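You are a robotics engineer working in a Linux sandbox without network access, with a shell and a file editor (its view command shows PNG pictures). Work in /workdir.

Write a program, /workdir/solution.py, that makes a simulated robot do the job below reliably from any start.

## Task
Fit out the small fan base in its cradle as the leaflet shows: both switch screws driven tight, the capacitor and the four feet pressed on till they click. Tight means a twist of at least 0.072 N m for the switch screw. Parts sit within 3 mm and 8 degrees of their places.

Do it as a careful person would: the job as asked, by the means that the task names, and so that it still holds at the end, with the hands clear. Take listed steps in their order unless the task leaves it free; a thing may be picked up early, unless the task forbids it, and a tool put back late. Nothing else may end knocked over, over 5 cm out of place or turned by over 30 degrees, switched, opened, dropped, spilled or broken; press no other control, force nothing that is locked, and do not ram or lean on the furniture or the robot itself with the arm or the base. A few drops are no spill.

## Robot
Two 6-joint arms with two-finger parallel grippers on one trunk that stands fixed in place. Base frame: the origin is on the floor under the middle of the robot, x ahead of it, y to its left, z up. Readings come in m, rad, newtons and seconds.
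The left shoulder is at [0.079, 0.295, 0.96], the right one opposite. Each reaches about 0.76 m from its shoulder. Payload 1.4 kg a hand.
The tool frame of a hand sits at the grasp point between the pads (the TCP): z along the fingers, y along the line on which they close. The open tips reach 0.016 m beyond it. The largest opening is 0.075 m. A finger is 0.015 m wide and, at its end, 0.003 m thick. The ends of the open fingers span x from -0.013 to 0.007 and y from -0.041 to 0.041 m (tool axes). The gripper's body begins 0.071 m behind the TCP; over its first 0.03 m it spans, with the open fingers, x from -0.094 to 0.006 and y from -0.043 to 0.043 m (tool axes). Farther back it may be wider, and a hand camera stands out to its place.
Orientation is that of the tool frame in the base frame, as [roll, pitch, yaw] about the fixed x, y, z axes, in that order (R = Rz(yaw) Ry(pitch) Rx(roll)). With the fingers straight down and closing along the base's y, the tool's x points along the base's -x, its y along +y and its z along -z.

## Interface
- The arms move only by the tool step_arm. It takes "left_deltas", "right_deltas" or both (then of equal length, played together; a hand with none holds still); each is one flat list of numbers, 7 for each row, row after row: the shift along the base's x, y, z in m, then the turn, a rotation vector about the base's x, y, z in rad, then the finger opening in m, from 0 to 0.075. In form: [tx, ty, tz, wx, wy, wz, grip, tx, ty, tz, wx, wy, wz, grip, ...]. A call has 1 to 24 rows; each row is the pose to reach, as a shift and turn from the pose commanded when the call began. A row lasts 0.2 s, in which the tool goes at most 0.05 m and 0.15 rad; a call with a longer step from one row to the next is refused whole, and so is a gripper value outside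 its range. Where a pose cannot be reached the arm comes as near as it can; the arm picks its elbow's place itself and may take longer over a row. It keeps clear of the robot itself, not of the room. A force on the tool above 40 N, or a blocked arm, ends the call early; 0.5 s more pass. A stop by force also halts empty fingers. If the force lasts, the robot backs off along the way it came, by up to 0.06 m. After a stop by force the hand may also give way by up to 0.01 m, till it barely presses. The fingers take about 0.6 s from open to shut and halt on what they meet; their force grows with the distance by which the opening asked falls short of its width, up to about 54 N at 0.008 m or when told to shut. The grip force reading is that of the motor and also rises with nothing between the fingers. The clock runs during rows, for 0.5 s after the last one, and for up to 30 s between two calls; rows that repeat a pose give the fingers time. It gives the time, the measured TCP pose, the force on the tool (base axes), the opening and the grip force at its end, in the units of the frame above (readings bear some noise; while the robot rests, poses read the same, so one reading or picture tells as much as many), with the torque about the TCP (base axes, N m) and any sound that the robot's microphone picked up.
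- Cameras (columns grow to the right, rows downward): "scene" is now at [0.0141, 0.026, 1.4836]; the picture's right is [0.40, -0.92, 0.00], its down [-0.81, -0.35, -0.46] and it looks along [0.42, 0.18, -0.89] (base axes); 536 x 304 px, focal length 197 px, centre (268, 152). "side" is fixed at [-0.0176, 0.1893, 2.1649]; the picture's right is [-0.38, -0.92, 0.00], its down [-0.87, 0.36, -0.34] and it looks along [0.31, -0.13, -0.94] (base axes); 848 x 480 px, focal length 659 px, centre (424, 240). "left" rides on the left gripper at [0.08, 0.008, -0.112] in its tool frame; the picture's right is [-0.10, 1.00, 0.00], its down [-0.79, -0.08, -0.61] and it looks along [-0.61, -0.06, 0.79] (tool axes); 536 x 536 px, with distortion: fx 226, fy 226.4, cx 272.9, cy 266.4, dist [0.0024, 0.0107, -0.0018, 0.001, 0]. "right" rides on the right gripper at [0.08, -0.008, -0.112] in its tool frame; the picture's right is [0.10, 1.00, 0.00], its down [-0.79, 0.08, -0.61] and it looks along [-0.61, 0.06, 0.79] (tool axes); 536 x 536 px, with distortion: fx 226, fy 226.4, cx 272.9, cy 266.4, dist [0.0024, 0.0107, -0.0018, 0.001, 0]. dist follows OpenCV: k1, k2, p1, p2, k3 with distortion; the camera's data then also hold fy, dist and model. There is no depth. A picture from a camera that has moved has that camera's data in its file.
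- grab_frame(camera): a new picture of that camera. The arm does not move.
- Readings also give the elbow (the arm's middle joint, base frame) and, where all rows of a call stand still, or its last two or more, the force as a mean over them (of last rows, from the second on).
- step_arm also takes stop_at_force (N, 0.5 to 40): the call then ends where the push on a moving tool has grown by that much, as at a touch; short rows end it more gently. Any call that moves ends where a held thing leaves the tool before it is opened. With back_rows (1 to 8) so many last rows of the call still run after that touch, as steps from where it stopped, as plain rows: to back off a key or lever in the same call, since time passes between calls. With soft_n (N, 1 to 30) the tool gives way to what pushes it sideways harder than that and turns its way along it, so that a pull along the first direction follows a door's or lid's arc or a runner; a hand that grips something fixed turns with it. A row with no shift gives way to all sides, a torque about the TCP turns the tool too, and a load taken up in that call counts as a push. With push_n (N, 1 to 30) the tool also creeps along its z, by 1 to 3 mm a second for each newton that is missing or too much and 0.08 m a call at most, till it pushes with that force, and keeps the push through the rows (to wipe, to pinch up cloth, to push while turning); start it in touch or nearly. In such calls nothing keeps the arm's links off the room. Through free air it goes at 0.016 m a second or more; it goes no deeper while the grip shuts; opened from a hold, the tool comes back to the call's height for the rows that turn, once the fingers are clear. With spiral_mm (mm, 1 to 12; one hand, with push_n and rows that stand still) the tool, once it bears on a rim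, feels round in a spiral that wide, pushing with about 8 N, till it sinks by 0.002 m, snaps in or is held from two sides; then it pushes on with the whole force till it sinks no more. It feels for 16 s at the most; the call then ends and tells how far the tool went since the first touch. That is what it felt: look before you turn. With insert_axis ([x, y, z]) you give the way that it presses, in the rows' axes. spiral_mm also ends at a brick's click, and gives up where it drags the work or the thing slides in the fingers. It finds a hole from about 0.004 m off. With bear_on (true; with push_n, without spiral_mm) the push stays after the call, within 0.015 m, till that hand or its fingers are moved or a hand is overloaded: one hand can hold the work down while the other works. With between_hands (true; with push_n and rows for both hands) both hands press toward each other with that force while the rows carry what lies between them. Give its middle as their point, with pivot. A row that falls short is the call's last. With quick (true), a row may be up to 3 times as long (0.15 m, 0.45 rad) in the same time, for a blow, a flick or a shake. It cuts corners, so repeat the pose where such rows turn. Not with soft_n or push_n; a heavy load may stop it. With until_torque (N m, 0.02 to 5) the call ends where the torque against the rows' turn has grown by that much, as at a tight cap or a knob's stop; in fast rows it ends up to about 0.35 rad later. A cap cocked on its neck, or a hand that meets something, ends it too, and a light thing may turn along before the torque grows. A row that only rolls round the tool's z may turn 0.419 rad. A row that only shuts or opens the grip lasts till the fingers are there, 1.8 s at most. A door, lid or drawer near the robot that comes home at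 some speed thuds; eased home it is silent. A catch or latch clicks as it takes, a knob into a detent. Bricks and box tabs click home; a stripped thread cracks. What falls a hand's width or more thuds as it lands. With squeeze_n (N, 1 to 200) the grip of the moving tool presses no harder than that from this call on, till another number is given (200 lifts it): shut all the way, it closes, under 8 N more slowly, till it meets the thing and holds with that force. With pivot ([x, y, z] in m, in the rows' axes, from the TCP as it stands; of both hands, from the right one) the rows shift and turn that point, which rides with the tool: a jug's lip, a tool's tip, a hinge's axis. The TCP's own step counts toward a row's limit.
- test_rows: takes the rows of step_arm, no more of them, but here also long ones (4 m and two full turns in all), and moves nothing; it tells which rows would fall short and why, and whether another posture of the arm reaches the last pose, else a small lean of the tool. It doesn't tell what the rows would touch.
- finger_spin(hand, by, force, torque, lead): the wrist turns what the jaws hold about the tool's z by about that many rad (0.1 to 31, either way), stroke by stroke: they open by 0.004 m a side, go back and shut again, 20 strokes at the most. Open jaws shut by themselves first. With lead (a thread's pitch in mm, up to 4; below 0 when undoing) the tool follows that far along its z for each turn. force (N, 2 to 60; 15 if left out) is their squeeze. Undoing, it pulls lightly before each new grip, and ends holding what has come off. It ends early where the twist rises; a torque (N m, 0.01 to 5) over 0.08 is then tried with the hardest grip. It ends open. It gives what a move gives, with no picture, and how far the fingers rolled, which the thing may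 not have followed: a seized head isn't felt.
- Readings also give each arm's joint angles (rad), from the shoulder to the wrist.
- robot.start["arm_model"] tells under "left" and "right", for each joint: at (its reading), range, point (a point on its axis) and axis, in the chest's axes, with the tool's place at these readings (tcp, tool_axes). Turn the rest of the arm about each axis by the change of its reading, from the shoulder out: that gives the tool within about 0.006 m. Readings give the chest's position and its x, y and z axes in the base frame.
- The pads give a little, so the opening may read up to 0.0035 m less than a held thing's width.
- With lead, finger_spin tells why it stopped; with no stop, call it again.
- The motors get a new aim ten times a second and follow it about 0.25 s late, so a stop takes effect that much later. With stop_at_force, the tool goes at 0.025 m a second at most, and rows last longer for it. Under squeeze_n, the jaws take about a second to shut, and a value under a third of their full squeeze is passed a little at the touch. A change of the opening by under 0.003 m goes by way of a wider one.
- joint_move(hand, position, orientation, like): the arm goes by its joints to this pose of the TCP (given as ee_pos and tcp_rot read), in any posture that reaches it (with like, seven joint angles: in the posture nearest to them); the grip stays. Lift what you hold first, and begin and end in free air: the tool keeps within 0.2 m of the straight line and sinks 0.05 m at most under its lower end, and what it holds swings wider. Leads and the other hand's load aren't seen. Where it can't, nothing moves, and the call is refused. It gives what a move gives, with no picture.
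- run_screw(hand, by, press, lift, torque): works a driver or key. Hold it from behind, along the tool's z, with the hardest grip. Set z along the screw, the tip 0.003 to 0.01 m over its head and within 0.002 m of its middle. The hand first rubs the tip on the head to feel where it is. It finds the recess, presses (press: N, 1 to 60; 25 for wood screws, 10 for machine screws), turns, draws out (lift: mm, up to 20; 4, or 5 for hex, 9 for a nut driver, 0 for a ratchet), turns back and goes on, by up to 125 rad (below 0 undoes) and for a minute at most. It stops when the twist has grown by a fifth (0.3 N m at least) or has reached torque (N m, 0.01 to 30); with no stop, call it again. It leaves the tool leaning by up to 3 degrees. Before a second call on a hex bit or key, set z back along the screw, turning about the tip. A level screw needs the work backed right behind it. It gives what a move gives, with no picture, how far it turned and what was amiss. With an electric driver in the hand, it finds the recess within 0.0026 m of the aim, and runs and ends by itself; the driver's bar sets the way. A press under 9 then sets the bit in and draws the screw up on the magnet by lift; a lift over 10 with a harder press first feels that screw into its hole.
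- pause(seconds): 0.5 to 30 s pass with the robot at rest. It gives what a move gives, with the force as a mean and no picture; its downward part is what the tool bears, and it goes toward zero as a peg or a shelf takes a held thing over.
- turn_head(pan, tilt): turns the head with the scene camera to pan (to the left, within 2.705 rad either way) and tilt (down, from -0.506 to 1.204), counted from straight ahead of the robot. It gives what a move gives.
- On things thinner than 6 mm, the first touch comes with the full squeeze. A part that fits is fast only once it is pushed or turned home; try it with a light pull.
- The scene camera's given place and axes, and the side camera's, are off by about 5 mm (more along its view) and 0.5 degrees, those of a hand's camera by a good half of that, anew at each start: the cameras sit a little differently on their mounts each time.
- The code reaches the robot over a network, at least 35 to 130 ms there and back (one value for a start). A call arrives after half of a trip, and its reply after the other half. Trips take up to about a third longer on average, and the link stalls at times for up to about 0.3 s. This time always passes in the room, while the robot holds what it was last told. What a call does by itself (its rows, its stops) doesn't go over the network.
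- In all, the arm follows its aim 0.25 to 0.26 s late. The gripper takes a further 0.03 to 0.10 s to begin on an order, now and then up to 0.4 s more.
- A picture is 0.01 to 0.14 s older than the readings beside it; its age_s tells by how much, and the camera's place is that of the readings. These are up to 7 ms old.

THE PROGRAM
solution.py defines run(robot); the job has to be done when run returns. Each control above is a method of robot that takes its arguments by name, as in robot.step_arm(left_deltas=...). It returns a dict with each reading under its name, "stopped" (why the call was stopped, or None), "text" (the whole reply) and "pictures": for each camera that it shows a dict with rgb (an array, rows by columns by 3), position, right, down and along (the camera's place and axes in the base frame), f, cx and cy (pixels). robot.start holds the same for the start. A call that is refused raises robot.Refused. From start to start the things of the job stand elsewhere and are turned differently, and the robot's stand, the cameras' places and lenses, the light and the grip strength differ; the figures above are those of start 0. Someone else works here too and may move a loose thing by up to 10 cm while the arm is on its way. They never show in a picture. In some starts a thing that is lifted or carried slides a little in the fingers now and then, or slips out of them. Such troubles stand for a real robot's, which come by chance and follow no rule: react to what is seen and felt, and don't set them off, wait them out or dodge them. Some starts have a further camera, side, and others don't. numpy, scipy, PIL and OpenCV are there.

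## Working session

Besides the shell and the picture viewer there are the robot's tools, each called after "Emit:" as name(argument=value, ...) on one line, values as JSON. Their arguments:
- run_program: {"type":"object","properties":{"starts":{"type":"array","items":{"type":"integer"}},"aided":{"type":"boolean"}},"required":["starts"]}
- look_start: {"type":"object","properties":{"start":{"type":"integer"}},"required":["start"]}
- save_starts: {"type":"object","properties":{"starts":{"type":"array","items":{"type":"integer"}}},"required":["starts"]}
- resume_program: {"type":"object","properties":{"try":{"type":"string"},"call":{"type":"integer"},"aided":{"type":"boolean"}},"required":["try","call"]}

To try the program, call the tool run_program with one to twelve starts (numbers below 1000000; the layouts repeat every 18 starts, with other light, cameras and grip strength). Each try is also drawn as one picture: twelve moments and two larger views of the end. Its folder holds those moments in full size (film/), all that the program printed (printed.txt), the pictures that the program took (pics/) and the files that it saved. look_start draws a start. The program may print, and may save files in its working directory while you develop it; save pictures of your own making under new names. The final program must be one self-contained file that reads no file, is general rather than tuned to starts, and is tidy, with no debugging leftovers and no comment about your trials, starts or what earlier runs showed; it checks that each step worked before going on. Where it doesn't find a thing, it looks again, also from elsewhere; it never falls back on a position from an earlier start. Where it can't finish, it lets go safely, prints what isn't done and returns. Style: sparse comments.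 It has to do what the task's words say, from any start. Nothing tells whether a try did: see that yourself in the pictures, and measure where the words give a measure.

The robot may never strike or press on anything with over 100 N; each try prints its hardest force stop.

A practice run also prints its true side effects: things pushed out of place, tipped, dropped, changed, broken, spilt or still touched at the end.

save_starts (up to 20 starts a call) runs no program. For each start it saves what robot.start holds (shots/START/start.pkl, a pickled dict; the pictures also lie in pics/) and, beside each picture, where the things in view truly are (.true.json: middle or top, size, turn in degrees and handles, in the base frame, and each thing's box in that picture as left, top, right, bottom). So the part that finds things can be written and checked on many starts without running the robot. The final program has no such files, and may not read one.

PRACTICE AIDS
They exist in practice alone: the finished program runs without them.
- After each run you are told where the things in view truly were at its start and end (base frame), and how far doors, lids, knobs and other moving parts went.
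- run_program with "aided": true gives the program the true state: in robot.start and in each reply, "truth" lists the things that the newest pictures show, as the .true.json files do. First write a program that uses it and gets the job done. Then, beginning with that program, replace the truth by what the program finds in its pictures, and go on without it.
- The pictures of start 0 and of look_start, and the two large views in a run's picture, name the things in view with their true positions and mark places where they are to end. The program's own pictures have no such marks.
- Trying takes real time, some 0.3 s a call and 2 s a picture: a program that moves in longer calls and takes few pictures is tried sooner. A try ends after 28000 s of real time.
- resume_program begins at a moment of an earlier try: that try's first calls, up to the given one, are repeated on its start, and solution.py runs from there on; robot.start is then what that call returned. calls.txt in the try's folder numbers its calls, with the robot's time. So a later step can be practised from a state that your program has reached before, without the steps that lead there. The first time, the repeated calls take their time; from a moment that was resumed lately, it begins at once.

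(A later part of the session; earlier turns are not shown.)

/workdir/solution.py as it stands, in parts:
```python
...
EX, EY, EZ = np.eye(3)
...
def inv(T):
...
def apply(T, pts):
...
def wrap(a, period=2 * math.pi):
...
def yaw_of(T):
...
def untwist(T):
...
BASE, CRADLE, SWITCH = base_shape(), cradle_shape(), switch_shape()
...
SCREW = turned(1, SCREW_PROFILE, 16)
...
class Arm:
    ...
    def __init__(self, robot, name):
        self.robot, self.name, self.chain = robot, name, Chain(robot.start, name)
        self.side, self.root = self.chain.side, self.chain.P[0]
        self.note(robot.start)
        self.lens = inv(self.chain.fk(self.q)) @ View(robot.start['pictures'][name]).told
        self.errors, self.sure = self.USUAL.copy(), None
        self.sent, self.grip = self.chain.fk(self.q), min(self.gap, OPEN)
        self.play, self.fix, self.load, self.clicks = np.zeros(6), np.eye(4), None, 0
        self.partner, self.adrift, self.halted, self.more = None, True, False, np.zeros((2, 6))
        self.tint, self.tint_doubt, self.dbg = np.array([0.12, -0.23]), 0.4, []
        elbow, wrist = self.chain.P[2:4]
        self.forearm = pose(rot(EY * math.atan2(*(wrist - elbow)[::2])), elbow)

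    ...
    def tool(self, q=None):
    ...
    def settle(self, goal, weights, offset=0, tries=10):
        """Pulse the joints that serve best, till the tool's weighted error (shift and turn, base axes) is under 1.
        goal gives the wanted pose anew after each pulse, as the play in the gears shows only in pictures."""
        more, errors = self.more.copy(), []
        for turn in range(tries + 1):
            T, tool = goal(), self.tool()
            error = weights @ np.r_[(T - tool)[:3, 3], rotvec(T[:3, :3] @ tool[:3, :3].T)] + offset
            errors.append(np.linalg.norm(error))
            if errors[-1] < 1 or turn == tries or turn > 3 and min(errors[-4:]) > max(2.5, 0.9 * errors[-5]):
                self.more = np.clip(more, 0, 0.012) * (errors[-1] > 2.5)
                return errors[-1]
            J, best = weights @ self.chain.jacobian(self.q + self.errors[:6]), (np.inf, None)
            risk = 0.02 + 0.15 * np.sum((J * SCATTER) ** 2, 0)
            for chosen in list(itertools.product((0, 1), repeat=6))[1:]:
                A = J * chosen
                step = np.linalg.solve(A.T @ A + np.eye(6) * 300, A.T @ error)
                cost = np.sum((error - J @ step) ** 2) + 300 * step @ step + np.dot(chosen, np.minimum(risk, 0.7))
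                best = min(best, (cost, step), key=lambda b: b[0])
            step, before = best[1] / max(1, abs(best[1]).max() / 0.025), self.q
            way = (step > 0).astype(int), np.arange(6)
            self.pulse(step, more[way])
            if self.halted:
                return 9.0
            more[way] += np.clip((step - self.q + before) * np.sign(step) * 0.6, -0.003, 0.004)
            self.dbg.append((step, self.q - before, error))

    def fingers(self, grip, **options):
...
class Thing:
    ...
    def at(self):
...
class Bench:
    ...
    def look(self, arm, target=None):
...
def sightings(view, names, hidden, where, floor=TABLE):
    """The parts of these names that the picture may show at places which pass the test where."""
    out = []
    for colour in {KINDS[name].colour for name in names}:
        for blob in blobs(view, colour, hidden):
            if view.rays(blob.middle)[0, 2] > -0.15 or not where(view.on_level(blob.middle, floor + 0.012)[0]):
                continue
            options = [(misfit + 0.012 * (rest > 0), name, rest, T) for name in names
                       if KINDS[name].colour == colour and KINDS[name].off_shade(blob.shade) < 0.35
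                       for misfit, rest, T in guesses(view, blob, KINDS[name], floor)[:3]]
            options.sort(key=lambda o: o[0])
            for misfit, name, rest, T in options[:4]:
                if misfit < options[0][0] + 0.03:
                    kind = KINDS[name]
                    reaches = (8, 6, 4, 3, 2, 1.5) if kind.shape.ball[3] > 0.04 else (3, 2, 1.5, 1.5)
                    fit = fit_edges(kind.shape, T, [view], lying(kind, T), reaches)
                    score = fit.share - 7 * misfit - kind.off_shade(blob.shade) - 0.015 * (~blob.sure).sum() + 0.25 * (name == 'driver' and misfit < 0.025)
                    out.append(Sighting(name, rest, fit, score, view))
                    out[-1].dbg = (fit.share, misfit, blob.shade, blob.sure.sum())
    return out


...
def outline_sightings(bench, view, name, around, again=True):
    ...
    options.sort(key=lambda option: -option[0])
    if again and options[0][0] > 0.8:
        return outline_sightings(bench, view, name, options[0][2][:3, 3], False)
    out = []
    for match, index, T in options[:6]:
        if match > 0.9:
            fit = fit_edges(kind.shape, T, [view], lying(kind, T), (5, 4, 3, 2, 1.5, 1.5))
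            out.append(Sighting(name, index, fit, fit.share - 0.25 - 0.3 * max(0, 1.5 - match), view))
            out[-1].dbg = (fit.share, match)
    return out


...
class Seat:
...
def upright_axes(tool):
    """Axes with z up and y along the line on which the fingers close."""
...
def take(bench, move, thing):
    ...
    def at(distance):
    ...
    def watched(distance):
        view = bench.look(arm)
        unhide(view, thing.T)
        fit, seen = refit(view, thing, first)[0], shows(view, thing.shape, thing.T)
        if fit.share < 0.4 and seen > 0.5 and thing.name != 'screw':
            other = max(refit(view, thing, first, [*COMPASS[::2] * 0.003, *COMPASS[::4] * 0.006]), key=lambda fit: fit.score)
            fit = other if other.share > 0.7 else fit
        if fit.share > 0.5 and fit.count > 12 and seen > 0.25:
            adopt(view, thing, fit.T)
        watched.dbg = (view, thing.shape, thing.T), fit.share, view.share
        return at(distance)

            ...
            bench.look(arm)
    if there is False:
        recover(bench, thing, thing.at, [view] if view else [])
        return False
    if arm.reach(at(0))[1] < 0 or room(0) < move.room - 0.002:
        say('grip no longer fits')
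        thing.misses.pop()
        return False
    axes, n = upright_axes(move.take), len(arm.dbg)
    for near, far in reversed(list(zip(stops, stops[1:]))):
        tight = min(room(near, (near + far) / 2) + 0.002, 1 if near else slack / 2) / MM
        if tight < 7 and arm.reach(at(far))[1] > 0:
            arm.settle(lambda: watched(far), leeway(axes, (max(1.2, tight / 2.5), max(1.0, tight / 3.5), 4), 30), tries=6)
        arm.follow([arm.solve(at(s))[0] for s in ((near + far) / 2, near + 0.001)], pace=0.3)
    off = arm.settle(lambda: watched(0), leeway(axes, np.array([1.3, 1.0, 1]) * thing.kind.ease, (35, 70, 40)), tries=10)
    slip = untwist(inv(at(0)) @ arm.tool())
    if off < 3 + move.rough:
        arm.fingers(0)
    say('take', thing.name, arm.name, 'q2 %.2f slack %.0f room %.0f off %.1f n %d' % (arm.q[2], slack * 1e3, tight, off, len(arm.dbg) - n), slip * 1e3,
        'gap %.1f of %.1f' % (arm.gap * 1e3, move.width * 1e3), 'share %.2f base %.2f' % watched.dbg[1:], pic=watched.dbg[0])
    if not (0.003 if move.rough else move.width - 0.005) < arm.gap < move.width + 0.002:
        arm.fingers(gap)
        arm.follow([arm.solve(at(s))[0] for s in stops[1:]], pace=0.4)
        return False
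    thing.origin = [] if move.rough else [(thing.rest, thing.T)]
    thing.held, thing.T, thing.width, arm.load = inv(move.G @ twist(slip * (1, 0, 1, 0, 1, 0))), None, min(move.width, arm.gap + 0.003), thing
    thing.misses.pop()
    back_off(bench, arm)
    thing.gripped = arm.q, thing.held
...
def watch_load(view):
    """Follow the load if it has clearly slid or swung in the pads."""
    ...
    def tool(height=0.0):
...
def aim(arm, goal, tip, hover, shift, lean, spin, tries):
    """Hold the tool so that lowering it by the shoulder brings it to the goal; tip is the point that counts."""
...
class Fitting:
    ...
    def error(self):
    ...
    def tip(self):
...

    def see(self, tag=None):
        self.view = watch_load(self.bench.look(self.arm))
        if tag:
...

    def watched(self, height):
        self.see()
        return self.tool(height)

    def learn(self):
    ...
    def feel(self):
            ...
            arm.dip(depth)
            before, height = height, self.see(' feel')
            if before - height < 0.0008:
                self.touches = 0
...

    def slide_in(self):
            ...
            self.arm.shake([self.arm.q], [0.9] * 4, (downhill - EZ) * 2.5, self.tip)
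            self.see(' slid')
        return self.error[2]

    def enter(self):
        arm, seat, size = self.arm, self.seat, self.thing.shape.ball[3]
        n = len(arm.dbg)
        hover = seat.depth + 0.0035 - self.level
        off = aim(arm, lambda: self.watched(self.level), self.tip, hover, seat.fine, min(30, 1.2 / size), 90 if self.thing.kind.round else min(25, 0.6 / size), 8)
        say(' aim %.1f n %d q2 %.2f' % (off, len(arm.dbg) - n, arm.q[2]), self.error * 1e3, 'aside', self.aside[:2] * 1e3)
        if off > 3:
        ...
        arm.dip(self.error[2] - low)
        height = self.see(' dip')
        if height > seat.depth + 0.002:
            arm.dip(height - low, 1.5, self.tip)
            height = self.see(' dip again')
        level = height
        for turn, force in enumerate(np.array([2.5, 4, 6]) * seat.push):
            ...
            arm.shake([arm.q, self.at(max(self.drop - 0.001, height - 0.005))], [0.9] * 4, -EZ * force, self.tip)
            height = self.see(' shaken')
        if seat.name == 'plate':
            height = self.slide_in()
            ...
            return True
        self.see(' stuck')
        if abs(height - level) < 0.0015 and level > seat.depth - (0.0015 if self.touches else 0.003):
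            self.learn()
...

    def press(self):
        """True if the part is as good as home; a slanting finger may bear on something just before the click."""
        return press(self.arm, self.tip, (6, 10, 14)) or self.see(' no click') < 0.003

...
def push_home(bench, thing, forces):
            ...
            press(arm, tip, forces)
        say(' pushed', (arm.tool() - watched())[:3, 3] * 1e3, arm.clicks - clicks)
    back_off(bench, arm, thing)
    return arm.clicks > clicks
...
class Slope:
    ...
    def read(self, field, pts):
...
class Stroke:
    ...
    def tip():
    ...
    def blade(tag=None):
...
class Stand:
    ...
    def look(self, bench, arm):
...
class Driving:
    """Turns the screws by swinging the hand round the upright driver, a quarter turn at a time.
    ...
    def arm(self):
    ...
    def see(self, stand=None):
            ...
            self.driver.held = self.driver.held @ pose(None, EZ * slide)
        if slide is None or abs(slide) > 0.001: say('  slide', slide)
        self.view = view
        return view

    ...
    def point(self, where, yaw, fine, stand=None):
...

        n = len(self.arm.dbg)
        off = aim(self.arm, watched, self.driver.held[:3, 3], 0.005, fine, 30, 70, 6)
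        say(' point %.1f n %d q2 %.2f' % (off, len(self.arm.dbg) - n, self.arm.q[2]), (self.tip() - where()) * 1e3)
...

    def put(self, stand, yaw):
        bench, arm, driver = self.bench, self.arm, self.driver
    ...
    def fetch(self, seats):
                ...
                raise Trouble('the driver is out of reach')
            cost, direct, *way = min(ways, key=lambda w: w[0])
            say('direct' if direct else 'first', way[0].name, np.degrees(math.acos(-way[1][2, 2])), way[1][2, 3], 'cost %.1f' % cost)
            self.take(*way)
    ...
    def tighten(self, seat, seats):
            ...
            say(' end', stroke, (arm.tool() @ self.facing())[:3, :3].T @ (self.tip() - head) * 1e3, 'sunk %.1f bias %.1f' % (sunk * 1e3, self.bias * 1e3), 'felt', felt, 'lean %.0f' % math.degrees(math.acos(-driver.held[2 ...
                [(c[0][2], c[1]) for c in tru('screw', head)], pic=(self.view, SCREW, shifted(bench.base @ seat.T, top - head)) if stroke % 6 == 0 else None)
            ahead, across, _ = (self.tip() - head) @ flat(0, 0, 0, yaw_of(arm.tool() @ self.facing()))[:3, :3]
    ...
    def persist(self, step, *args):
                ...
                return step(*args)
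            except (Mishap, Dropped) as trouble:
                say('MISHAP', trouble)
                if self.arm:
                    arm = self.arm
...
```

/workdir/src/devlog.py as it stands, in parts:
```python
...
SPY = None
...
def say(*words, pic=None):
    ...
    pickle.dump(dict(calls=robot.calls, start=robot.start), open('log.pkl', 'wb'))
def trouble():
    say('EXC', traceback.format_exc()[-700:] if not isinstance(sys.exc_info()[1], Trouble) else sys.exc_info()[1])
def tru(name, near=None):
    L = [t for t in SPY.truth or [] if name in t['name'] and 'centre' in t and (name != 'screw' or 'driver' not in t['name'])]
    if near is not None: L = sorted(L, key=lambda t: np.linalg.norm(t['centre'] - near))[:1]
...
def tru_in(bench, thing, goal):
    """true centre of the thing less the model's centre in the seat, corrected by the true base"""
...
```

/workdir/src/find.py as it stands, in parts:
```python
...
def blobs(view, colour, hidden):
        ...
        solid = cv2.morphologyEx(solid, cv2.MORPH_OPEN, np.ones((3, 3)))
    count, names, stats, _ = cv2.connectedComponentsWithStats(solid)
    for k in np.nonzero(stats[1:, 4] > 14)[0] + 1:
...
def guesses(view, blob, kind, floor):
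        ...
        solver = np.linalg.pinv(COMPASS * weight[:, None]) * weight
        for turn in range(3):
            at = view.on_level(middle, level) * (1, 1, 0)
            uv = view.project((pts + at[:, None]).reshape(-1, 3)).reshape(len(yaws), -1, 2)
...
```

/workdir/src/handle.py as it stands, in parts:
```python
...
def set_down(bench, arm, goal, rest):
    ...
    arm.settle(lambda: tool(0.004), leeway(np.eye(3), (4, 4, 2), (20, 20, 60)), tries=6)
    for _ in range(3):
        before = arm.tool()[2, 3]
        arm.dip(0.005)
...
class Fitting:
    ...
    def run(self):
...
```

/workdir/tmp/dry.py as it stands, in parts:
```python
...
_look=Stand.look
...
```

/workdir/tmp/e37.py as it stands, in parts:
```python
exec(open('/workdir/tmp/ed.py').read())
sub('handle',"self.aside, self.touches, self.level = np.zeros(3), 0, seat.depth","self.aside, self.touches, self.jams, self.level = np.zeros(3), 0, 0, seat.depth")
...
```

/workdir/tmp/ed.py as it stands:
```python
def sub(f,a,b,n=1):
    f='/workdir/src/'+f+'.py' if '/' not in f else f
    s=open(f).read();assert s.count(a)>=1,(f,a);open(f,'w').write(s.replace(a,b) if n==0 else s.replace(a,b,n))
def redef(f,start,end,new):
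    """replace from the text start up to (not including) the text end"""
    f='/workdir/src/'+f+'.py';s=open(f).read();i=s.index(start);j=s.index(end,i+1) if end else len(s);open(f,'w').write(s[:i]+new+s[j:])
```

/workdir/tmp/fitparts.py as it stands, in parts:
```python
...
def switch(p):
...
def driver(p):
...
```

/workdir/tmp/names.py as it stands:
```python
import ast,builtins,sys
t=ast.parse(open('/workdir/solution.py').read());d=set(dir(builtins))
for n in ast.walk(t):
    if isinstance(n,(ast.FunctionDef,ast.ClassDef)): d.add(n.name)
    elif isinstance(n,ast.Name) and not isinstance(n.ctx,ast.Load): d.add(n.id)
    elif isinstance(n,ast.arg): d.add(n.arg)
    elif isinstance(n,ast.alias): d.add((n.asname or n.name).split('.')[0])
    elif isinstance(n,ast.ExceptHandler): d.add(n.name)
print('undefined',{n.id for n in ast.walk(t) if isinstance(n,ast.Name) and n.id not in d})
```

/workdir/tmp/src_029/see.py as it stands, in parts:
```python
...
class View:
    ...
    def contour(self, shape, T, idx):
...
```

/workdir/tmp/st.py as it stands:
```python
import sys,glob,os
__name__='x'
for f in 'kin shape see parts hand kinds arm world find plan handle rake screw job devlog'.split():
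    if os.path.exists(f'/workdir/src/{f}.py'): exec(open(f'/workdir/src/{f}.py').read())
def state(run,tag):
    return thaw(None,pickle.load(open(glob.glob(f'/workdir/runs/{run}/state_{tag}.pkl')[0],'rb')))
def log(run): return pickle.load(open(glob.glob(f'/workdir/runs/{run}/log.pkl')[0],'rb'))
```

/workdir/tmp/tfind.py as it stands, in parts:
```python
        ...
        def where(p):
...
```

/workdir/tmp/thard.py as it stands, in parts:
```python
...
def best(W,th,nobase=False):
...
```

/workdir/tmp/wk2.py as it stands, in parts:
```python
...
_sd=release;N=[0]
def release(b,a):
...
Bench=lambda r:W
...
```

```bash
cd /workdir && cat src/rake.py; head -22 src/kin.py; head -12 src/world.py
```

```text
# ---------------------------------------------------------------- raking far parts within reach

# the far end of the switch's flange; z runs up the switch and x points away from the hand
BLADE = pose(np.c_[-EZ, EX, -EY], (0, 0.069, 0.0015))


def grip_cost(bench, thing):
    return min((grip_costs(bench, arm, thing, thing.T, 0.009)[0] + thing.kind.grips[2]).min() for arm in bench.arms)


class Slope:
    """How far a part has to slide from each place, round the other things, to where it is easily gripped."""
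    STEP, LOW, CELLS = 0.005, np.array([-0.2, -0.3, 0.004]), (76, 120, 1)

    def __init__(self, bench, thing):
        self.thing, self.back = thing, inv(bench.base)
        size = thing.shape.ball[3] if thing.kind.round else 0.8 * np.linalg.norm(thing.skin[:, :2] - thing.at[:2], axis=1).max()
        grid = apply(bench.base, np.indices(self.CELLS).reshape(3, -1).T * self.STEP + self.LOW)
        room = [shape.depth(apply(inv(T), grid + EZ * z)) - 0.006 * (shape in (SCREW, FOOT))
                for shape, T in bench.solids() if T is not thing.T and shape is not SWITCH for z in (0, 0.01)]
        self.room = np.minimum(np.min(room, 0), bench.clutter.distance(grid)).reshape(self.CELLS[:2]) - size
        away = np.min([np.linalg.norm(grid[:, :2] - arm.root[:2], axis=1) for arm in bench.arms], 0).reshape(self.room.shape)
        wall = beyond_wall(apply(self.back, grid)).reshape(self.room.shape) - size
        toll = self.STEP * (1 + 1.5 * np.clip(1 - self.room / 0.012, 0, 9) ** 2 + 30 * np.maximum(0, away - 0.68) + 30 * np.maximum(0, 0.035 - wall))
        self.way = 8 * (np.maximum(0, away - 0.54) + np.maximum(0, 0.04 - wall) + np.maximum(0, 0.015 - self.room))
        for _ in range(90):
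            self.way = np.minimum.reduce([self.way] + [ndimage.minimum_filter(self.way, footprint=near) + toll * length for near, length in
                                                       ((ndimage.generate_binary_structure(2, 1), 1), (np.ones((3, 3)), 1.4))])
        self.left = self.read(self.way, [thing.at])[0]

    def read(self, field, pts):
        return ndimage.map_coordinates(field, ((apply(self.back, pts) - self.LOW) / self.STEP).T[:2], order=1, mode='nearest')

    def ways(self):
        """Straight slides that help: the direction, the lengths that are free, and what is left after each."""
        at, lengths = self.thing.at, np.arange(0, 0.051 if self.thing.kind.round else 0.071, 0.01)
        for angle in np.arange(24) * math.pi / 12:
            line = at + np.outer(lengths, (math.cos(angle), math.sin(angle), 0))
            room, left = self.read(self.room, line), self.read(self.way, line)
            n = np.cumprod(room > min(0, room[0] - 0.002)).sum()
            if left[:n].min() < left[0] - 0.006:
                n = left[:n].argmin() + 1
                yield angle, lengths[:n], left[:n] - left[0]


class Stroke:
    """The blade is let down at the start, and goes along the way: over the gap to the thing, and then on by the length."""

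    def __init__(self, cost, thing, start, way, gap, length):
        self.cost, self.thing, self.start, self.way, self.gap, self.length = cost, thing, start, way, gap, length


def best_stroke(bench, arm, held, slope):
    """The best way to push or pull the part with the switch held so; None if there is none."""
    thing, switch = slope.thing, next(t for t in bench.things if t.shape is SWITCH)
    G, best, hull = inv(held @ BLADE), None, apply(thing.T, thing.shape.hull)
    pts = apply(held, SWITCH.skin)
    balls = np.vstack([hand_balls(27, arm.side), np.c_[pts, np.zeros(len(pts))]])
    saved, switch.T = switch.T, None
    for angle, lengths, gains in slope.ways():
        way, starts, costs, gaps = np.array([math.cos(angle), math.sin(angle), 0]), [], [], []
        for pulled, skew, lean, aside in itertools.product((0, 1), np.radians(np.arange(-60, 61, 15)), (-0.45, -0.3, -0.15, 0, 0.07, 0.15), (0, -0.005, 0.005)):
            turn = flat(0, 0, 0, angle + skew + math.pi * pulled)
            ahead = turn[:3, 0] * (1 - 2 * pulled)
            behind = np.max((thing.at - hull) @ ahead + (hull[:, 2] - TABLE) * np.maximum(0, lean * (2 * pulled - 1)))
            gap = 0.007 + 0.013 * (pulled and hull[:, 2].max() > TABLE + 0.02)
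            at = np.r_[thing.at[:2], TABLE] + turn[:3, 1] * aside - (ahead + way) / (1 + ahead @ way) * behind - way * gap
            starts.append(pose(turn[:3, :3] @ rot(-EY * lean), at))
            costs.append((skew / 0.45) ** 2 + (lean / 0.4) ** 2 + (aside / 0.006) ** 2)
            gaps.append(gap)
        starts, costs, gaps = np.array(starts), np.array(costs), np.array(gaps)
        # the way down, and then along, a little above the bench
        moves = np.array([[EZ * 0.045, EZ * 0.022, EZ * 0.006] + [EZ * 0.006 + way * (gap + s) for s in lengths] for gap in gaps])
        tools = np.repeat((starts @ G)[:, None], moves.shape[1], 1)
        tools[..., :3, 3] += moves
        q, spare = arm.reach(tools.reshape(-1, 4, 4))
        ok = np.cumprod(spare.reshape(tools.shape[:2]) > 0.04, 1) > 0
        ok[~ok[:, 4]] = False
        room = np.zeros(ok.shape)
        for k in range(ok.shape[1]):
            if ok[:, k].any():
                room[ok[:, k], k] = bench.room(arm, tools[ok[:, k], k], balls, but=thing if k > 2 else None, alone=True)
                ok[:, k:] &= room[:, k:k + 1] > 0.002
        tight = np.maximum.accumulate(3 * np.maximum(0, 1 - room / 0.006) ** 2 + 6 * np.maximum(0, 0.85 - q[:, 2].reshape(ok.shape)) ** 2, 1)
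        total = np.where(ok[:, 3:] & (gains < -0.006), costs[:, None] + tight[:, 3:] + np.maximum(gains, -0.08) * 100, np.inf)
        k, n = np.unravel_index(total.argmin(), total.shape)
        if total[k, n] < (best.cost if best else np.inf):
            best = Stroke(total[k, n], thing, starts[k], way, gaps[k], lengths[n])
            best.dbg = (math.degrees(wrap(angle - yaw_of(bench.base))), lengths[n] * 1e3, math.degrees(wrap(yaw_of(starts[k]) - angle)), -math.degrees(math.asin(-starts[k][2, 0])), costs[k], tight[k, 3 + n], gains[n] * 1e3)
    switch.T = saved
    return best


def rake(bench, arm, stroke):
    """Make the stroke, and find the part again."""
    switch, thing, way = arm.load, stroke.thing, stroke.way

    def tool(height, along=0.0):
        return shifted(stroke.start, EZ * height + way * along) @ inv(switch.held @ BLADE)

    def tip():
        return (switch.held @ BLADE)[:3, 3]

    def blade(tag=None):
        view = watch_load(bench.look(arm))
        at = apply(arm.tool(), tip()) - stroke.start[:3, 3]
        if tag:
            say(tag, 'along %.0f aside %.1f z %.1f' % (at @ way * 1e3, at @ np.cross(EZ, way) * 1e3, at[2] * 1e3), 'base %.2f' % view.share, tru(thing.name.split()[-1], thing.at), tru('switch'),
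                pic=(view, SWITCH, view.load) if tag != ' draw' else None)
        return at

    def watched(height):
        blade()
        return tool(height)

    bench.park(arm.partner)
    if not bench.travel(arm, arm.solve(tool(0.045))[0]):
        return
    arm.follow([arm.solve(watched(0.035))[0]], pace=0.3)
    aim(arm, lambda: watched(0.028), tip(), 0.004, 2.5, 60, 100, 5)
    arm.follow([arm.solve(tool(0.01))[0]], pace=0.3)
    aim(arm, lambda: watched(0), tip(), 0.006, 2.5, 60, 100, 5)
    arm.dip(blade(' over')[2] + 0.001)
    stops = np.linspace(0, stroke.gap + stroke.length, int((stroke.gap + stroke.length) / 0.02) + 2)
    pull, at = way * 0.5 - EZ * 0.8, blade(' down')
    for start, stop in zip(stops, stops[1:]):
        arm.shake([arm.solve(tool(0, s))[0] for s in (start, stop, stop)], [0.9] * 8, pull, tip())
        at = blade(' draw')
        pull -= np.clip(60 * (at - way * stop), -0.4, 0.4) * (1, 1, at[2] > 0.002)
    clear = arm.solve(shifted(arm.tool(), EZ * 0.006 - way * 0.005))[0]
    arm.follow([clear, bench.raised(arm, clear, 0.02), bench.raised(arm, clear, 0.04)], pace=0.3)
    recover(bench, thing, thing.at + way * (at @ way - stroke.gap))
    say('raked', thing.name, thing.rest, apply(inv(bench.base), thing.at)[:2] * 1e3, thing.at, tru(thing.name.split()[-1], thing.at))


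def fetch_rake(bench, arm, switch, costs):
    """True if the hand gets the switch by a grip that serves for raking."""
    goals = [(costs if other is arm else costs + np.inf, [None] * len(costs), np.zeros(len(costs))) for other in bench.arms]
    for _ in range(6):
        seek_lost(bench, SEATS[4:5])
        move = next_move(bench, switch, goals)
        if move is None and not switch.rest and np.isfinite(grip_cost(bench, switch)):
            break
        if move is None or move.rest is not None:
            carry_out(bench, switch, move or any_move(bench, switch))
        else:
            bench.park(arm.partner)
            if take(bench, move, switch):
                return True
    return False


def gather(bench, seats):
    """Draw the parts for these seats to where a hand can grip them, if none can where they lie. The switch serves as a rake."""
    switch = next(t for t in bench.things if t.shape is SWITCH)
    if switch.fitted:
        return
    G, _, own = switch.kind.grips
    B = inv(BLADE) @ G
    costs = {slant: np.where((B[:, 2, 3] > 0.1) & (B[:, 1, 1] > 0.9) & (B[:, 0, 2] > 0), ((B[:, 2, 2] + slant) / 0.1) ** 2, np.inf) for slant in (0.23, 0.48)}
    usual, holder, slant = {slant: inv(G[(cost + own).argmin()]) for slant, cost in costs.items()}, None, None
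    far = [t for t in bench.things if t is not switch and not t.fitted and any(t.name == seat.name for seat in SEATS)]
    tries, able = dict.fromkeys(far, 0), list(bench.arms)

    def strokes(things):
        for slope, arm, other in itertools.product([Slope(bench, t) for t in things], able, costs):
            ready = arm is holder and other == slant
            stroke = best_stroke(bench, arm, switch.held if ready else usual[other], slope)
            if stroke:
                yield stroke.cost + 3 * (not ready) + 3 * other + 10 * slope.left, arm, other, ready, stroke

    for _ in range(30):
        bench.mind_time()
        seek_lost(bench, [*seats, SEATS[4]])
        for arm in bench.arms:
            arm.fix = np.eye(4)
        far = [t for t in far if t.T is not None and tries[t] < 14 and grip_cost(bench, t) > (5 if tries[t] else 7)]
        due = [t for t in far if any(t.name == seat.name for seat in seats)]
        options = due and (list(strokes(due)) or list(strokes([t for t in far if t not in due])))
        if not options:
            break
        _, arm, slant, ready, stroke = min(options, key=lambda option: option[0])
        say('stroke', stroke.thing.name, arm.name, 'cost %.1f' % stroke.cost, np.array(stroke.dbg), [t.name for t in far])
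        tries[stroke.thing] += 1
        try:
            if ready:
                rake(bench, arm, stroke)
            else:
                lay_down(bench, holder)
                if not fetch_rake(bench, arm, switch, costs[slant]):
                    able.remove(arm)
        except Dropped:
            look_for_dropped(bench, next(arm for arm in bench.arms if arm.load))
        except Missing:
            lay_down(bench, next((arm for arm in bench.arms if arm.load), None))
        holder = next((arm for arm in bench.arms if arm.load), None)
    lay_down(bench, holder)


def lay_down(bench, arm):
    thing = arm and arm.load
    if thing and not put_aside(bench, arm):
        recover(bench, thing, thing.at)
import contextlib
import copy
import functools
import itertools
import math

import numpy as np
import cv2
from scipy import ndimage
from scipy.linalg import block_diag
from scipy.spatial import ConvexHull
from scipy.spatial.distance import cdist
from scipy.spatial.transform import Rotation

EX, EY, EZ = np.eye(3)
HANDS = ('left', 'right')


def rot(v):
    return cv2.Rodrigues(np.array(v, float))[0]




# ---------------------------------------------------------------- the bench

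TRUNK = Shape().prism(rect(300, 400, 0, (-20, 0)), 0, 1600, edges='').prism(rect(350, 600), 0, 878, edges='')
for _y in (-300, 300):
    TRUNK.prism(disc(130, (60, _y), 8), 800, 1010, edges='')
TRUNK.done()
LEAFLET = Shape().prism(rect(300, 520, 0, (310, 0)), 0, 260, rect(120, 520, 0, (400, 0)), edges='').done()
PATIENCE = 5000
```

```bash
cd /workdir && cp -r src bak/src_036 && cat > tmp/e38.py <<'EOF'
exec(open('/workdir/tmp/ed.py').read())
sub('arm',"self.tint, self.tint_doubt, self.dbg = np.array([0.12, -0.23]), 0.4, []","self.tint, self.tint_doubt = np.array([0.12, -0.23]), 0.4")
sub('arm',"            self.dbg.append((step, self.q - before, error))\n","")
sub('find',"                    out[-1].dbg = (fit.share, misfit, blob.shade, blob.sure.sum())\n","")
sub('find',"            out[-1].dbg = (fit.share, match)\n","")
redef('rake',"            best.dbg = ","    switch.T = saved","")
sub('rake',"'cost %.1f' % stroke.cost, np.array(stroke.dbg), [t.name","'cost %.1f slant %.2f way %.0f length %.0f' % (stroke.cost, slant, math.degrees(wrap(math.atan2(*stroke.way[1::-1]) - yaw_of(bench.base))), stroke.length * 1e3), [t.name")
redef('rake',"    def blade(tag=None):","    def watched(height):",'''    def blade():
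        watch_load(bench.look(arm))
        return apply(arm.tool(), tip()) - stroke.start[:3, 3]

''')
sub('rake',"blade(' over')","blade()")
sub('rake',"blade(' down')\n","blade()\n    say_blade(' down', at, way, thing, True)\n")
sub('rake',"blade(' draw')\n","blade()\n        say_blade(' draw', at, way, thing, False)\n")
# handle
sub('handle',"        watched.dbg = (view, thing.shape, thing.T), fit.share, view.share\n","")
sub('handle',"    axes, n = upright_axes(move.take), len(arm.dbg)\n","    axes = upright_axes(move.take)\n")
redef('handle',"    say('take', thing.name, arm.name, 'q2","    if not (0.003 if move.rough","""    say('take', thing.name, arm.name, 'q2 %.2f slack %.0f room %.0f off %.1f' % (arm.q[2], slack * 1e3, tight, off), slip * 1e3,
        'gap %.1f of %.1f' % (arm.gap * 1e3, move.width * 1e3), pic=(SPY.view, thing.shape, thing.T))
""")
redef('handle',"    def see(self, tag=None):","    def watched(self, height):",'''    def see(self):
        watch_load(self.bench.look(self.arm))
        return self.error[2]

''')
sub('handle',"            before, height = height, self.see(' feel')\n","            before, height = height, self.see()\n            say_fit(self, ' feel')\n")
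sub('handle',"            self.see(' slid')\n","            self.see()\n            say_fit(self, ' slid')\n")
sub('handle',"        n = len(arm.dbg)\n        hover","        hover")
sub('handle',"say(' aim %.1f n %d q2 %.2f' % (off, len(arm.dbg) - n, arm.q[2])","say(' aim %.1f q2 %.2f' % (off, arm.q[2])")
sub('handle',"        height = self.see(' dip')\n","        height = self.see()\n        say_fit(self, ' dip')\n")
sub('handle',"            height = self.see(' dip again')\n","            height = self.see()\n            say_fit(self, ' dip again')\n")
sub('handle',"            height = self.see(' shaken')\n","            height = self.see()\n            say_fit(self, ' shaken')\n")
sub('handle',"        self.see(' stuck')\n","        say_fit(self, ' stuck')\n")
sub('handle',"self.see(' no click') < 0.003","self.see() < 0.003")
sub('handle',"        say(' pushed', (arm.tool() - watched())[:3, 3] * 1e3, arm.clicks - clicks)\n","        say(' pushed', (arm.tool() - tool)[:3, 3] * 1e3, arm.clicks - clicks)\n")
# screw
sub('screw',"        if slide is None or abs(slide) > 0.001: say('  slide', slide)\n        self.view = view\n","        say_slide(slide)\n")
redef('screw',"        n = len(self.arm.dbg)\n","    def put(self, stand, yaw):","        return aim(self.arm, watched, self.driver.held[:3, 3], 0.005, fine, 30, 70, 6)\n\n")
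sub('screw',"pic=(self.view, SCREW","pic=(SPY.view, SCREW")
sub('screw',"            except (Mishap, Dropped) as trouble:\n                say('MISHAP', trouble)\n","            except (Mishap, Dropped):\n                say_trouble()\n")
sub('screw',"            cost, direct, *way = min(ways","            _, direct, *way = min(ways")
sub('screw',", way[1][2, 3], 'cost %.1f' % cost)",", way[1][2, 3])")
sub('job',"            trouble()\n            if attempt == 3 or isinstance(error, TimeoutError):\n                raise\n","            say_trouble()\n            if attempt == 3 or isinstance(error, TimeoutError):\n                raise\n            print('Beginning the step again:', error)\n")
sub('devlog',"def trouble():\n","def say_trouble(): trouble()\ndef trouble():\n")
open('/workdir/src/devlog.py','a').write('''_look=Bench.look
def _spied(self,*a,**k):
    v=_look(self,*a,**k)
    if SPY: SPY.view=v
    return v
Bench.look=_spied
_point=Driving.point
def _pointed(self,where,*a,**k):
    off=_point(self,where,*a,**k)
    say(' point %.1f q2 %.2f' % (off, self.arm.q[2]), (self.tip() - where()) * 1e3)
    return off
Driving.point=_pointed
def say_slide(slide):
    if slide is None or abs(slide) > 0.001: say('  slide', slide)
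def say_fit(self,tag):
    say(tag, untwist(inv(self.goal) @ self.arm.tool() @ self.thing.held)[3:] * 1e3, 'xyz', self.error * 1e3, 'base %.2f' % SPY.view.share,
        tru_in(self.bench, self.thing, self.goal), pic=(SPY.view, self.thing.shape, self.arm.tool() @ self.thing.held) if tag == ' stuck' else None)
def say_blade(tag,at,way,thing,pic):
    say(tag, 'along %.0f aside %.1f z %.1f' % (at @ way * 1e3, at @ np.cross(EZ, way) * 1e3, at[2] * 1e3), 'base %.2f' % SPY.view.share, tru(thing.name.split()[-1], thing.at), tru('switch'),
        pic=(SPY.view, SWITCH, SPY.view.load) if pic else None)
''')
EOF
python tmp/e38.py; cat > strip.py <<'EOF'
"""clean build: src without the say statements"""
import ast,re,sys
src=''.join(open('/workdir/src/%s.py'%f).read() for f in 'kin shape see parts hand kinds arm world find plan handle rake screw job'.split())
lines=src.split('\n');kill=set()
def said(n): return isinstance(n,ast.Expr) and isinstance(n.value,ast.Call) and isinstance(n.value.func,ast.Name) and n.value.func.id.startswith('say')
for node in ast.walk(ast.parse(src)):
    for field in ('body','orelse','finalbody'):
        body=getattr(node,field,None)
        if isinstance(body,list) and body:
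            if all(said(n) for n in body): print('ONLY SAY',body[0].lineno,lines[body[0].lineno-1])
            for n in body:
                if said(n):
                    assert lines[n.lineno-1].strip().startswith('say'),lines[n.lineno-1]
                    kill|=set(range(n.lineno-1,n.end_lineno))
out='\n'.join(l for i,l in enumerate(lines) if i not in kill)
tree=ast.parse(out)
open(sys.argv[1] if len(sys.argv)>1 else '/workdir/solution.py','w').write(out)
print(len(out.split('\n')),'lines; leftovers:',re.findall(r'\b(?:say\w*|dbg|tru|tru_in|SPY|truth)\b',out))
for f in ast.walk(tree):
    if isinstance(f,ast.FunctionDef):
        st={n.id for n in ast.walk(f) if isinstance(n,ast.Name) and isinstance(n.ctx,ast.Store)}|{a.arg for a in f.args.args}|{h.name for h in ast.walk(f) if isinstance(h,ast.ExceptHandler) and h.name}
        ld={n.id for n in ast.walk(f) if isinstance(n,ast.Name) and isinstance(n.ctx,ast.Load)}
        un=st-ld-{'_','self'}
        if un: print('unused in',f.name,un)
words=re.findall(r'\w+',out)
import collections;c=collections.Counter(words)
defs={n.name for n in ast.walk(tree) if isinstance(n,(ast.FunctionDef,ast.ClassDef))}|{t.id for n in tree.body if isinstance(n,ast.Assign) for t in ast.walk(n) if isinstance(t,ast.Name) and isinstance(t.ctx,ast.Store)}
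print('defined once only:',sorted(d for d in defs if c[d]<2))
attrs={n.attr for n in ast.walk(tree) if isinstance(n,ast.Attribute) and isinstance(n.ctx,ast.Store)}-{n.attr for n in ast.walk(tree) if isinstance(n,ast.Attribute) and isinstance(n.ctx,ast.Load)}
print('attributes never read:',attrs)
print('long lines:',sum(len(l)>160 for l in out.split('\n')))
EOF
python strip.py; python tmp/names.py; cat tmp/wk2.py | head -40; cat tmp/dryall.sh
```

```text
3348 lines; leftovers: ['says']
unused in swing_to_match {'uv'}
unused in blobs {'count'}
unused in guesses {'turn'}
defined once only: []
attributes never read: set()
long lines: 4
undefined set()
import sys;sys.argv=['x']
exec(open('/workdir/tmp/dry.py').read())
W=load(0);W.robot=Cam()
for a in W.arms: a.reply={'t':0}
_sd=release;N=[0]
def release(b,a):
    N[0]+=1
    if N[0]==2: raise Trouble('test')
    if N[0]==4: raise ValueError('test')
    _sd(b,a)
survey=lambda b:0
Driving.tighten=lambda s,seat,seats:(s.fetch(seats) if s.arm is None else 0,setattr(seat,'fast',True))
Bench=lambda r:W
Bench.park=type(W).park
run(None)
#!/bin/bash
cd /workdir; echo $2 | tr ' ' '\n' | xargs -P2 -I{} sh -c "python tmp/dry.py {} \"$1\" > tmp/dry/{}.txt 2>&1"
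```

```bash
cd /workdir && grep -n "uv" src/see.py | sed -n 1,30p | grep -n "" | head -0; grep -n -A16 "def swing_to_match" src/see.py; cat tmp/dry.py
```

```text
134:def swing_to_match(shape, T, view, span, rolls=(0.0,)):
135-    """Turn the camera so that the shape's edges lie on the picture's; the search covers span pixels either way."""
136-    img = cv2.GaussianBlur(view.img, (0, 0), 1.0)
137-    gx, gy = cv2.Sobel(img, cv2.CV_32F, 1, 0, scale=0.125), cv2.Sobel(img, cv2.CV_32F, 0, 1, scale=0.125)
138-    maps = []
139-    for a in np.arange(8) * math.pi / 8:
140-        along = np.linalg.norm(gx * math.cos(a) + gy * math.sin(a), axis=2)
141-        across = np.linalg.norm(gy * math.cos(a) - gx * math.sin(a), axis=2)
142-        maps.append(cv2.GaussianBlur(np.clip(along - across, 0, 12), (0, 0), 1.2))
143-    maps = np.pad(np.array(maps), ((0, 0), (1, 1), (1, 1)))
144-    idx = view.visible(shape, T)
145-    if len(idx) < 20:
146-        return view.T
147-    idx = idx[::max(1, len(idx) // 250)]
148-    X, uv, n = view.contour(shape, T, idx)
149-    kind = np.round(np.arctan2(n[:, 1], n[:, 0]) * 8 / math.pi).astype(int) % 8
150-    aim = unit(X.mean(0))
# dry run on a true bench with a perfect kinematic robot and blind cameras
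exec(open('/workdir/tmp/st.py').read())
import time
class Dry:
    Refused=KeyError
    def __init__(s): s.n=0;s.t=0;s.truth=None;s.log=sys.stdout
def load(st):
    W=thaw(None,pickle.load(open(f'/workdir/tmp/tb{st}.pkl','rb')));W.learning=False
    for a in W.arms: a.fix=np.eye(4);a.clicks=0;a.play=np.zeros(6)
    for s in SEATS: s.done=False
    return W
SPY=Dry();cv2.imwrite=lambda *a:0
def note(a,q): a.q=np.array(q);a.sent=a.chain.fk(a.q);a.reply={'t':0,'stopped':None,'text':'',a.name+'_ft_torque':[0,0,0]};SPY.n+=1
def follow(a,path,grip=None,**k): note(a,path[-1]);a.gap=a.gap if a.load else a.grip;return True
def settle(a,goal,w,offset=0,tries=0): note(a,a.solve(shifted(goal(),EZ*(np.ravel(offset*np.ones(6))[2]*0.002)))[0]);return 0
def dip(a,d,f=0,at=None): note(a,a.solve(shifted(a.tool(),-EZ*d*(not FEEL[0] or d>0.0035)))[0]);a.clicks+=f>15
FEEL=[0];_feel=Fitting.feel
def feel(s): FEEL[0]=1;_feel(s);FEEL[0]=0
Fitting.feel=feel
def shake(a,path,*k): note(a,path[-1])
def fingers(a,g): a.grip=g;a.gap=g if g else WIDTH[0]
WIDTH=[0.022];Arm.follow,Arm.settle,Arm.dip,Arm.shake,Arm.fingers=follow,settle,dip,shake,fingers
PIC=pickle.load(open('/workdir/runs/017_start50/log.pkl','rb'))['start']['pictures']
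class Cam:
    def grab_frame(s,camera): return {'pictures':{camera:dict(PIC[camera],rgb=np.full((536,536,3),128,np.uint8))}}
_take=take
def take(b,m,t): WIDTH[0]=m.width-0.0015;r=_take(b,m,t);WIDTH[0]=0.022;return r
_confirm=confirm
def confirm(b,v,t):
    T=t.T;r=_confirm(b,v,t);t.T=T;v.arm.fix=np.eye(4);return None if r is None else True
def recover(b,t,n,v=()): t.T=shifted(t.T,(n-t.at)*(1,1,0))
_gauge=gauge
def gauge(v): _gauge(v);return True
_sits=sits
BAD=[int(os.environ.get('BAD',0))]
def sits(v,t): _sits(v,t);BAD[0]-=1;return BAD[0]<0
_sight=Driving.sight
Driving.sight=lambda s,*a:(_sight(s,*a),True)[1]
_look=Stand.look
def look(s,*a): v=_look(s,*a);s.lost=False;return v
Stand.look=look
if __name__=='x' and len(sys.argv)>2:
    W=load(int(sys.argv[1]));W.robot=Cam();checkpoint=lambda *a:0
    steps(W,eval(sys.argv[2]))
```

```bash
cd /workdir && python - <<'EOF'
exec(open('/workdir/tmp/ed.py').read())
sub('see',"    X, uv, n = view.contour(shape, T, idx)\n    kind","    X, _, n = view.contour(shape, T, idx)\n    kind")
sub('find',"count, names, stats, _ = cv2","_, names, stats, _ = cv2")
sub('find',"        for turn in range(3):\n            at = view.on_level","        for _ in range(3):\n            at = view.on_level")
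sub('tmp/dry.py',"def release","def release") if 0 else 0
s=open('/workdir/tmp/wk2.py').read().replace("def release(b,a):","def release(b,a,**k):").replace("_sd(b,a)","_sd(b,a,**k)").replace("run(None)","Bench.look=type(W).look\nrun(None)")
open('/workdir/tmp/wk2.py','w').write(s)
EOF
mkdir -p tmp/dry; cd tmp/dry; (time timeout 250 python ../wk2.py > wk2.txt 2>&1) 2>&1 | grep real & (for L in 16 4; do timeout 120 python ../dry.py $L "['R']" > R$L.txt 2>&1; done); wait; grep -v "^[0-9]* 0s  " wk2.txt | cut -c1-130 | grep -v "gauge\|confirm\|take \|check" | tail -70; grep -h "first\|direct\|relay\|EXC\|Error\|STEP" R16.txt R4.txt
```

```text
real	0m13.959s
0 0s move red key left cost 0.3 tilt 6 None 0.0 
2 0s EXC Traceback (most recent call last):
  File "<string>", line 26, in persist
  File "<string>", line 36, in <lambda>
  File "<string>", line 608, in fit_part
  File "<string>", line 580, in carry_out
  File "<string>", line 27, in take
  File "<string>", line 150, in take
  File "<string>", line 135, in _spied
TypeError: Stand.look() missing 1 required positional argument: 'arm'

Beginning the step again: Stand.look() missing 1 required positional argument: 'arm'
2 0s move red key left cost 2.5 tilt 30 None 0.0 
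3 0s EXC Traceback (most recent call last):
  File "<string>", line 26, in persist
  File "<string>", line 36, in <lambda>
  File "<string>", line 608, in fit_part
  File "<string>", line 580, in carry_out
  File "<string>", line 27, in take
  File "<string>", line 150, in take
  File "<string>", line 135, in _spied
TypeError: Stand.look() missing 1 required positional argument: 'arm'

Beginning the step again: Stand.look() missing 1 required positional argument: 'arm'
3 0s move red key left cost 4.4 tilt 18 None 0.0013333333333333333 
4 0s EXC Traceback (most recent call last):
  File "<string>", line 26, in persist
  File "<string>", line 36, in <lambda>
  File "<string>", line 608, in fit_part
  File "<string>", line 580, in carry_out
  File "<string>", line 27, in take
  File "<string>", line 150, in take
  File "<string>", line 135, in _spied
TypeError: Stand.look() missing 1 required positional argument: 'arm'

Beginning the step again: Stand.look() missing 1 required positional argument: 'arm'
4 0s move red key left cost 5.7 tilt 12 None 0.0 
5 0s EXC Traceback (most recent call last):
  File "<string>", line 26, in persist
  File "<string>", line 36, in <lambda>
  File "<string>", line 608, in fit_part
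  File "<string>", line 580, in carry_out
  File "<string>", line 27, in take
  File "<string>", line 150, in take
  File "<string>", line 135, in _spied
TypeError: Stand.look() missing 1 required positional argument: 'arm'

Stopped: Stand.look() missing 1 required positional argument: 'arm'
Not done: fit the red key, fit the white key, fit the yellow key, fit the blue key, fit the switch, fit the screw, fit the screw, 
0 0s direct right 56.0 0.1
2 0s EXC Traceback (most recent call last):
TypeError: Stand.look() missing 1 required positional argument: 'arm'
2 0s STEP R real 1 s
0 0s direct left 63.0 0.1
2 0s EXC Traceback (most recent call last):
TypeError: Stand.look() missing 1 required positional argument: 'arm'
2 0s STEP R real 2 s
```

```bash
cd /workdir && sed -i 's/_look=Bench.look/_bench_look=Bench.look/; s/v=_look(self/v=_bench_look(self/' src/devlog.py; cd tmp/dry; (time timeout 250 python ../wk2.py > wk2.txt 2>&1) 2>&1 | grep real & (for L in 16 4 9 2 13; do timeout 120 python ../dry.py $L "['R']" > R$L.txt 2>&1; done); wait; grep -v "^[0-9]* 0s  " wk2.txt | cut -c1-130 | grep -v "gauge\|confirm\|take \|check\|IN " | tail -60; grep -h "first\|direct\|relay\|EXC\|Error\|STEP" R16.txt R4.txt R9.txt R2.txt R13.txt
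```

```text
real	0m16.797s
0 0s move red key left cost 0.3 tilt 6 None 0.0 
2 0s EXC Traceback (most recent call last):
  File "<string>", line 26, in persist
  File "<string>", line 36, in <lambda>
  File "<string>", line 608, in fit_part
  File "<string>", line 580, in carry_out
  File "<string>", line 27, in take
  File "<string>", line 151, in take
  File "<string>", line 35, in sort_colours
AttributeError: 'Arm' object has no attribute 'tint_doubt'

Beginning the step again: 'Arm' object has no attribute 'tint_doubt'
2 0s move red key left cost 2.5 tilt 30 None 0.0 
3 0s EXC Traceback (most recent call last):
  File "<string>", line 26, in persist
  File "<string>", line 36, in <lambda>
  File "<string>", line 608, in fit_part
  File "<string>", line 580, in carry_out
  File "<string>", line 27, in take
  File "<string>", line 151, in take
  File "<string>", line 35, in sort_colours
AttributeError: 'Arm' object has no attribute 'tint_doubt'

Beginning the step again: 'Arm' object has no attribute 'tint_doubt'
3 0s move red key left cost 4.4 tilt 18 None 0.0013333333333333333 
4 0s EXC Traceback (most recent call last):
  File "<string>", line 26, in persist
  File "<string>", line 36, in <lambda>
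  File "<string>", line 608, in fit_part
  File "<string>", line 580, in carry_out
  File "<string>", line 27, in take
  File "<string>", line 151, in take
  File "<string>", line 35, in sort_colours
AttributeError: 'Arm' object has no attribute 'tint_doubt'

Beginning the step again: 'Arm' object has no attribute 'tint_doubt'
4 0s move red key left cost 5.7 tilt 12 None 0.0 
5 0s EXC Traceback (most recent call last):
  File "<string>", line 26, in persist
  File "<string>", line 36, in <lambda>
  File "<string>", line 608, in fit_part
  File "<string>", line 580, in carry_out
  File "<string>", line 27, in take
  File "<string>", line 151, in take
  File "<string>", line 35, in sort_colours
AttributeError: 'Arm' object has no attribute 'tint_doubt'

Stopped: 'Arm' object has no attribute 'tint_doubt'
Not done: fit the red key, fit the white key, fit the yellow key, fit the blue key, fit the switch, fit the screw, fit the screw, 
0 0s direct right 56.0 0.1
17 0s STEP R real 3 s
0 0s direct left 63.0 0.1
17 0s STEP R real 4 s
0 0s EXC Traceback (most recent call last):
The above exception was the direct cause of the following exception:
RuntimeError: generator raised StopIteration
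0 0s STEP R real 0 s
0 0s EXC Traceback (most recent call last):
The above exception was the direct cause of the following exception:
RuntimeError: generator raised StopIteration
0 0s STEP R real 0 s
0 0s first right 70.0 0.1
6 0s relay [-56.  -81.   76.8] left 48.0 0.1
23 0s relay back [-56.  -81.   76.8] right 70.0 0.1
49 0s STEP R real 10 s
```

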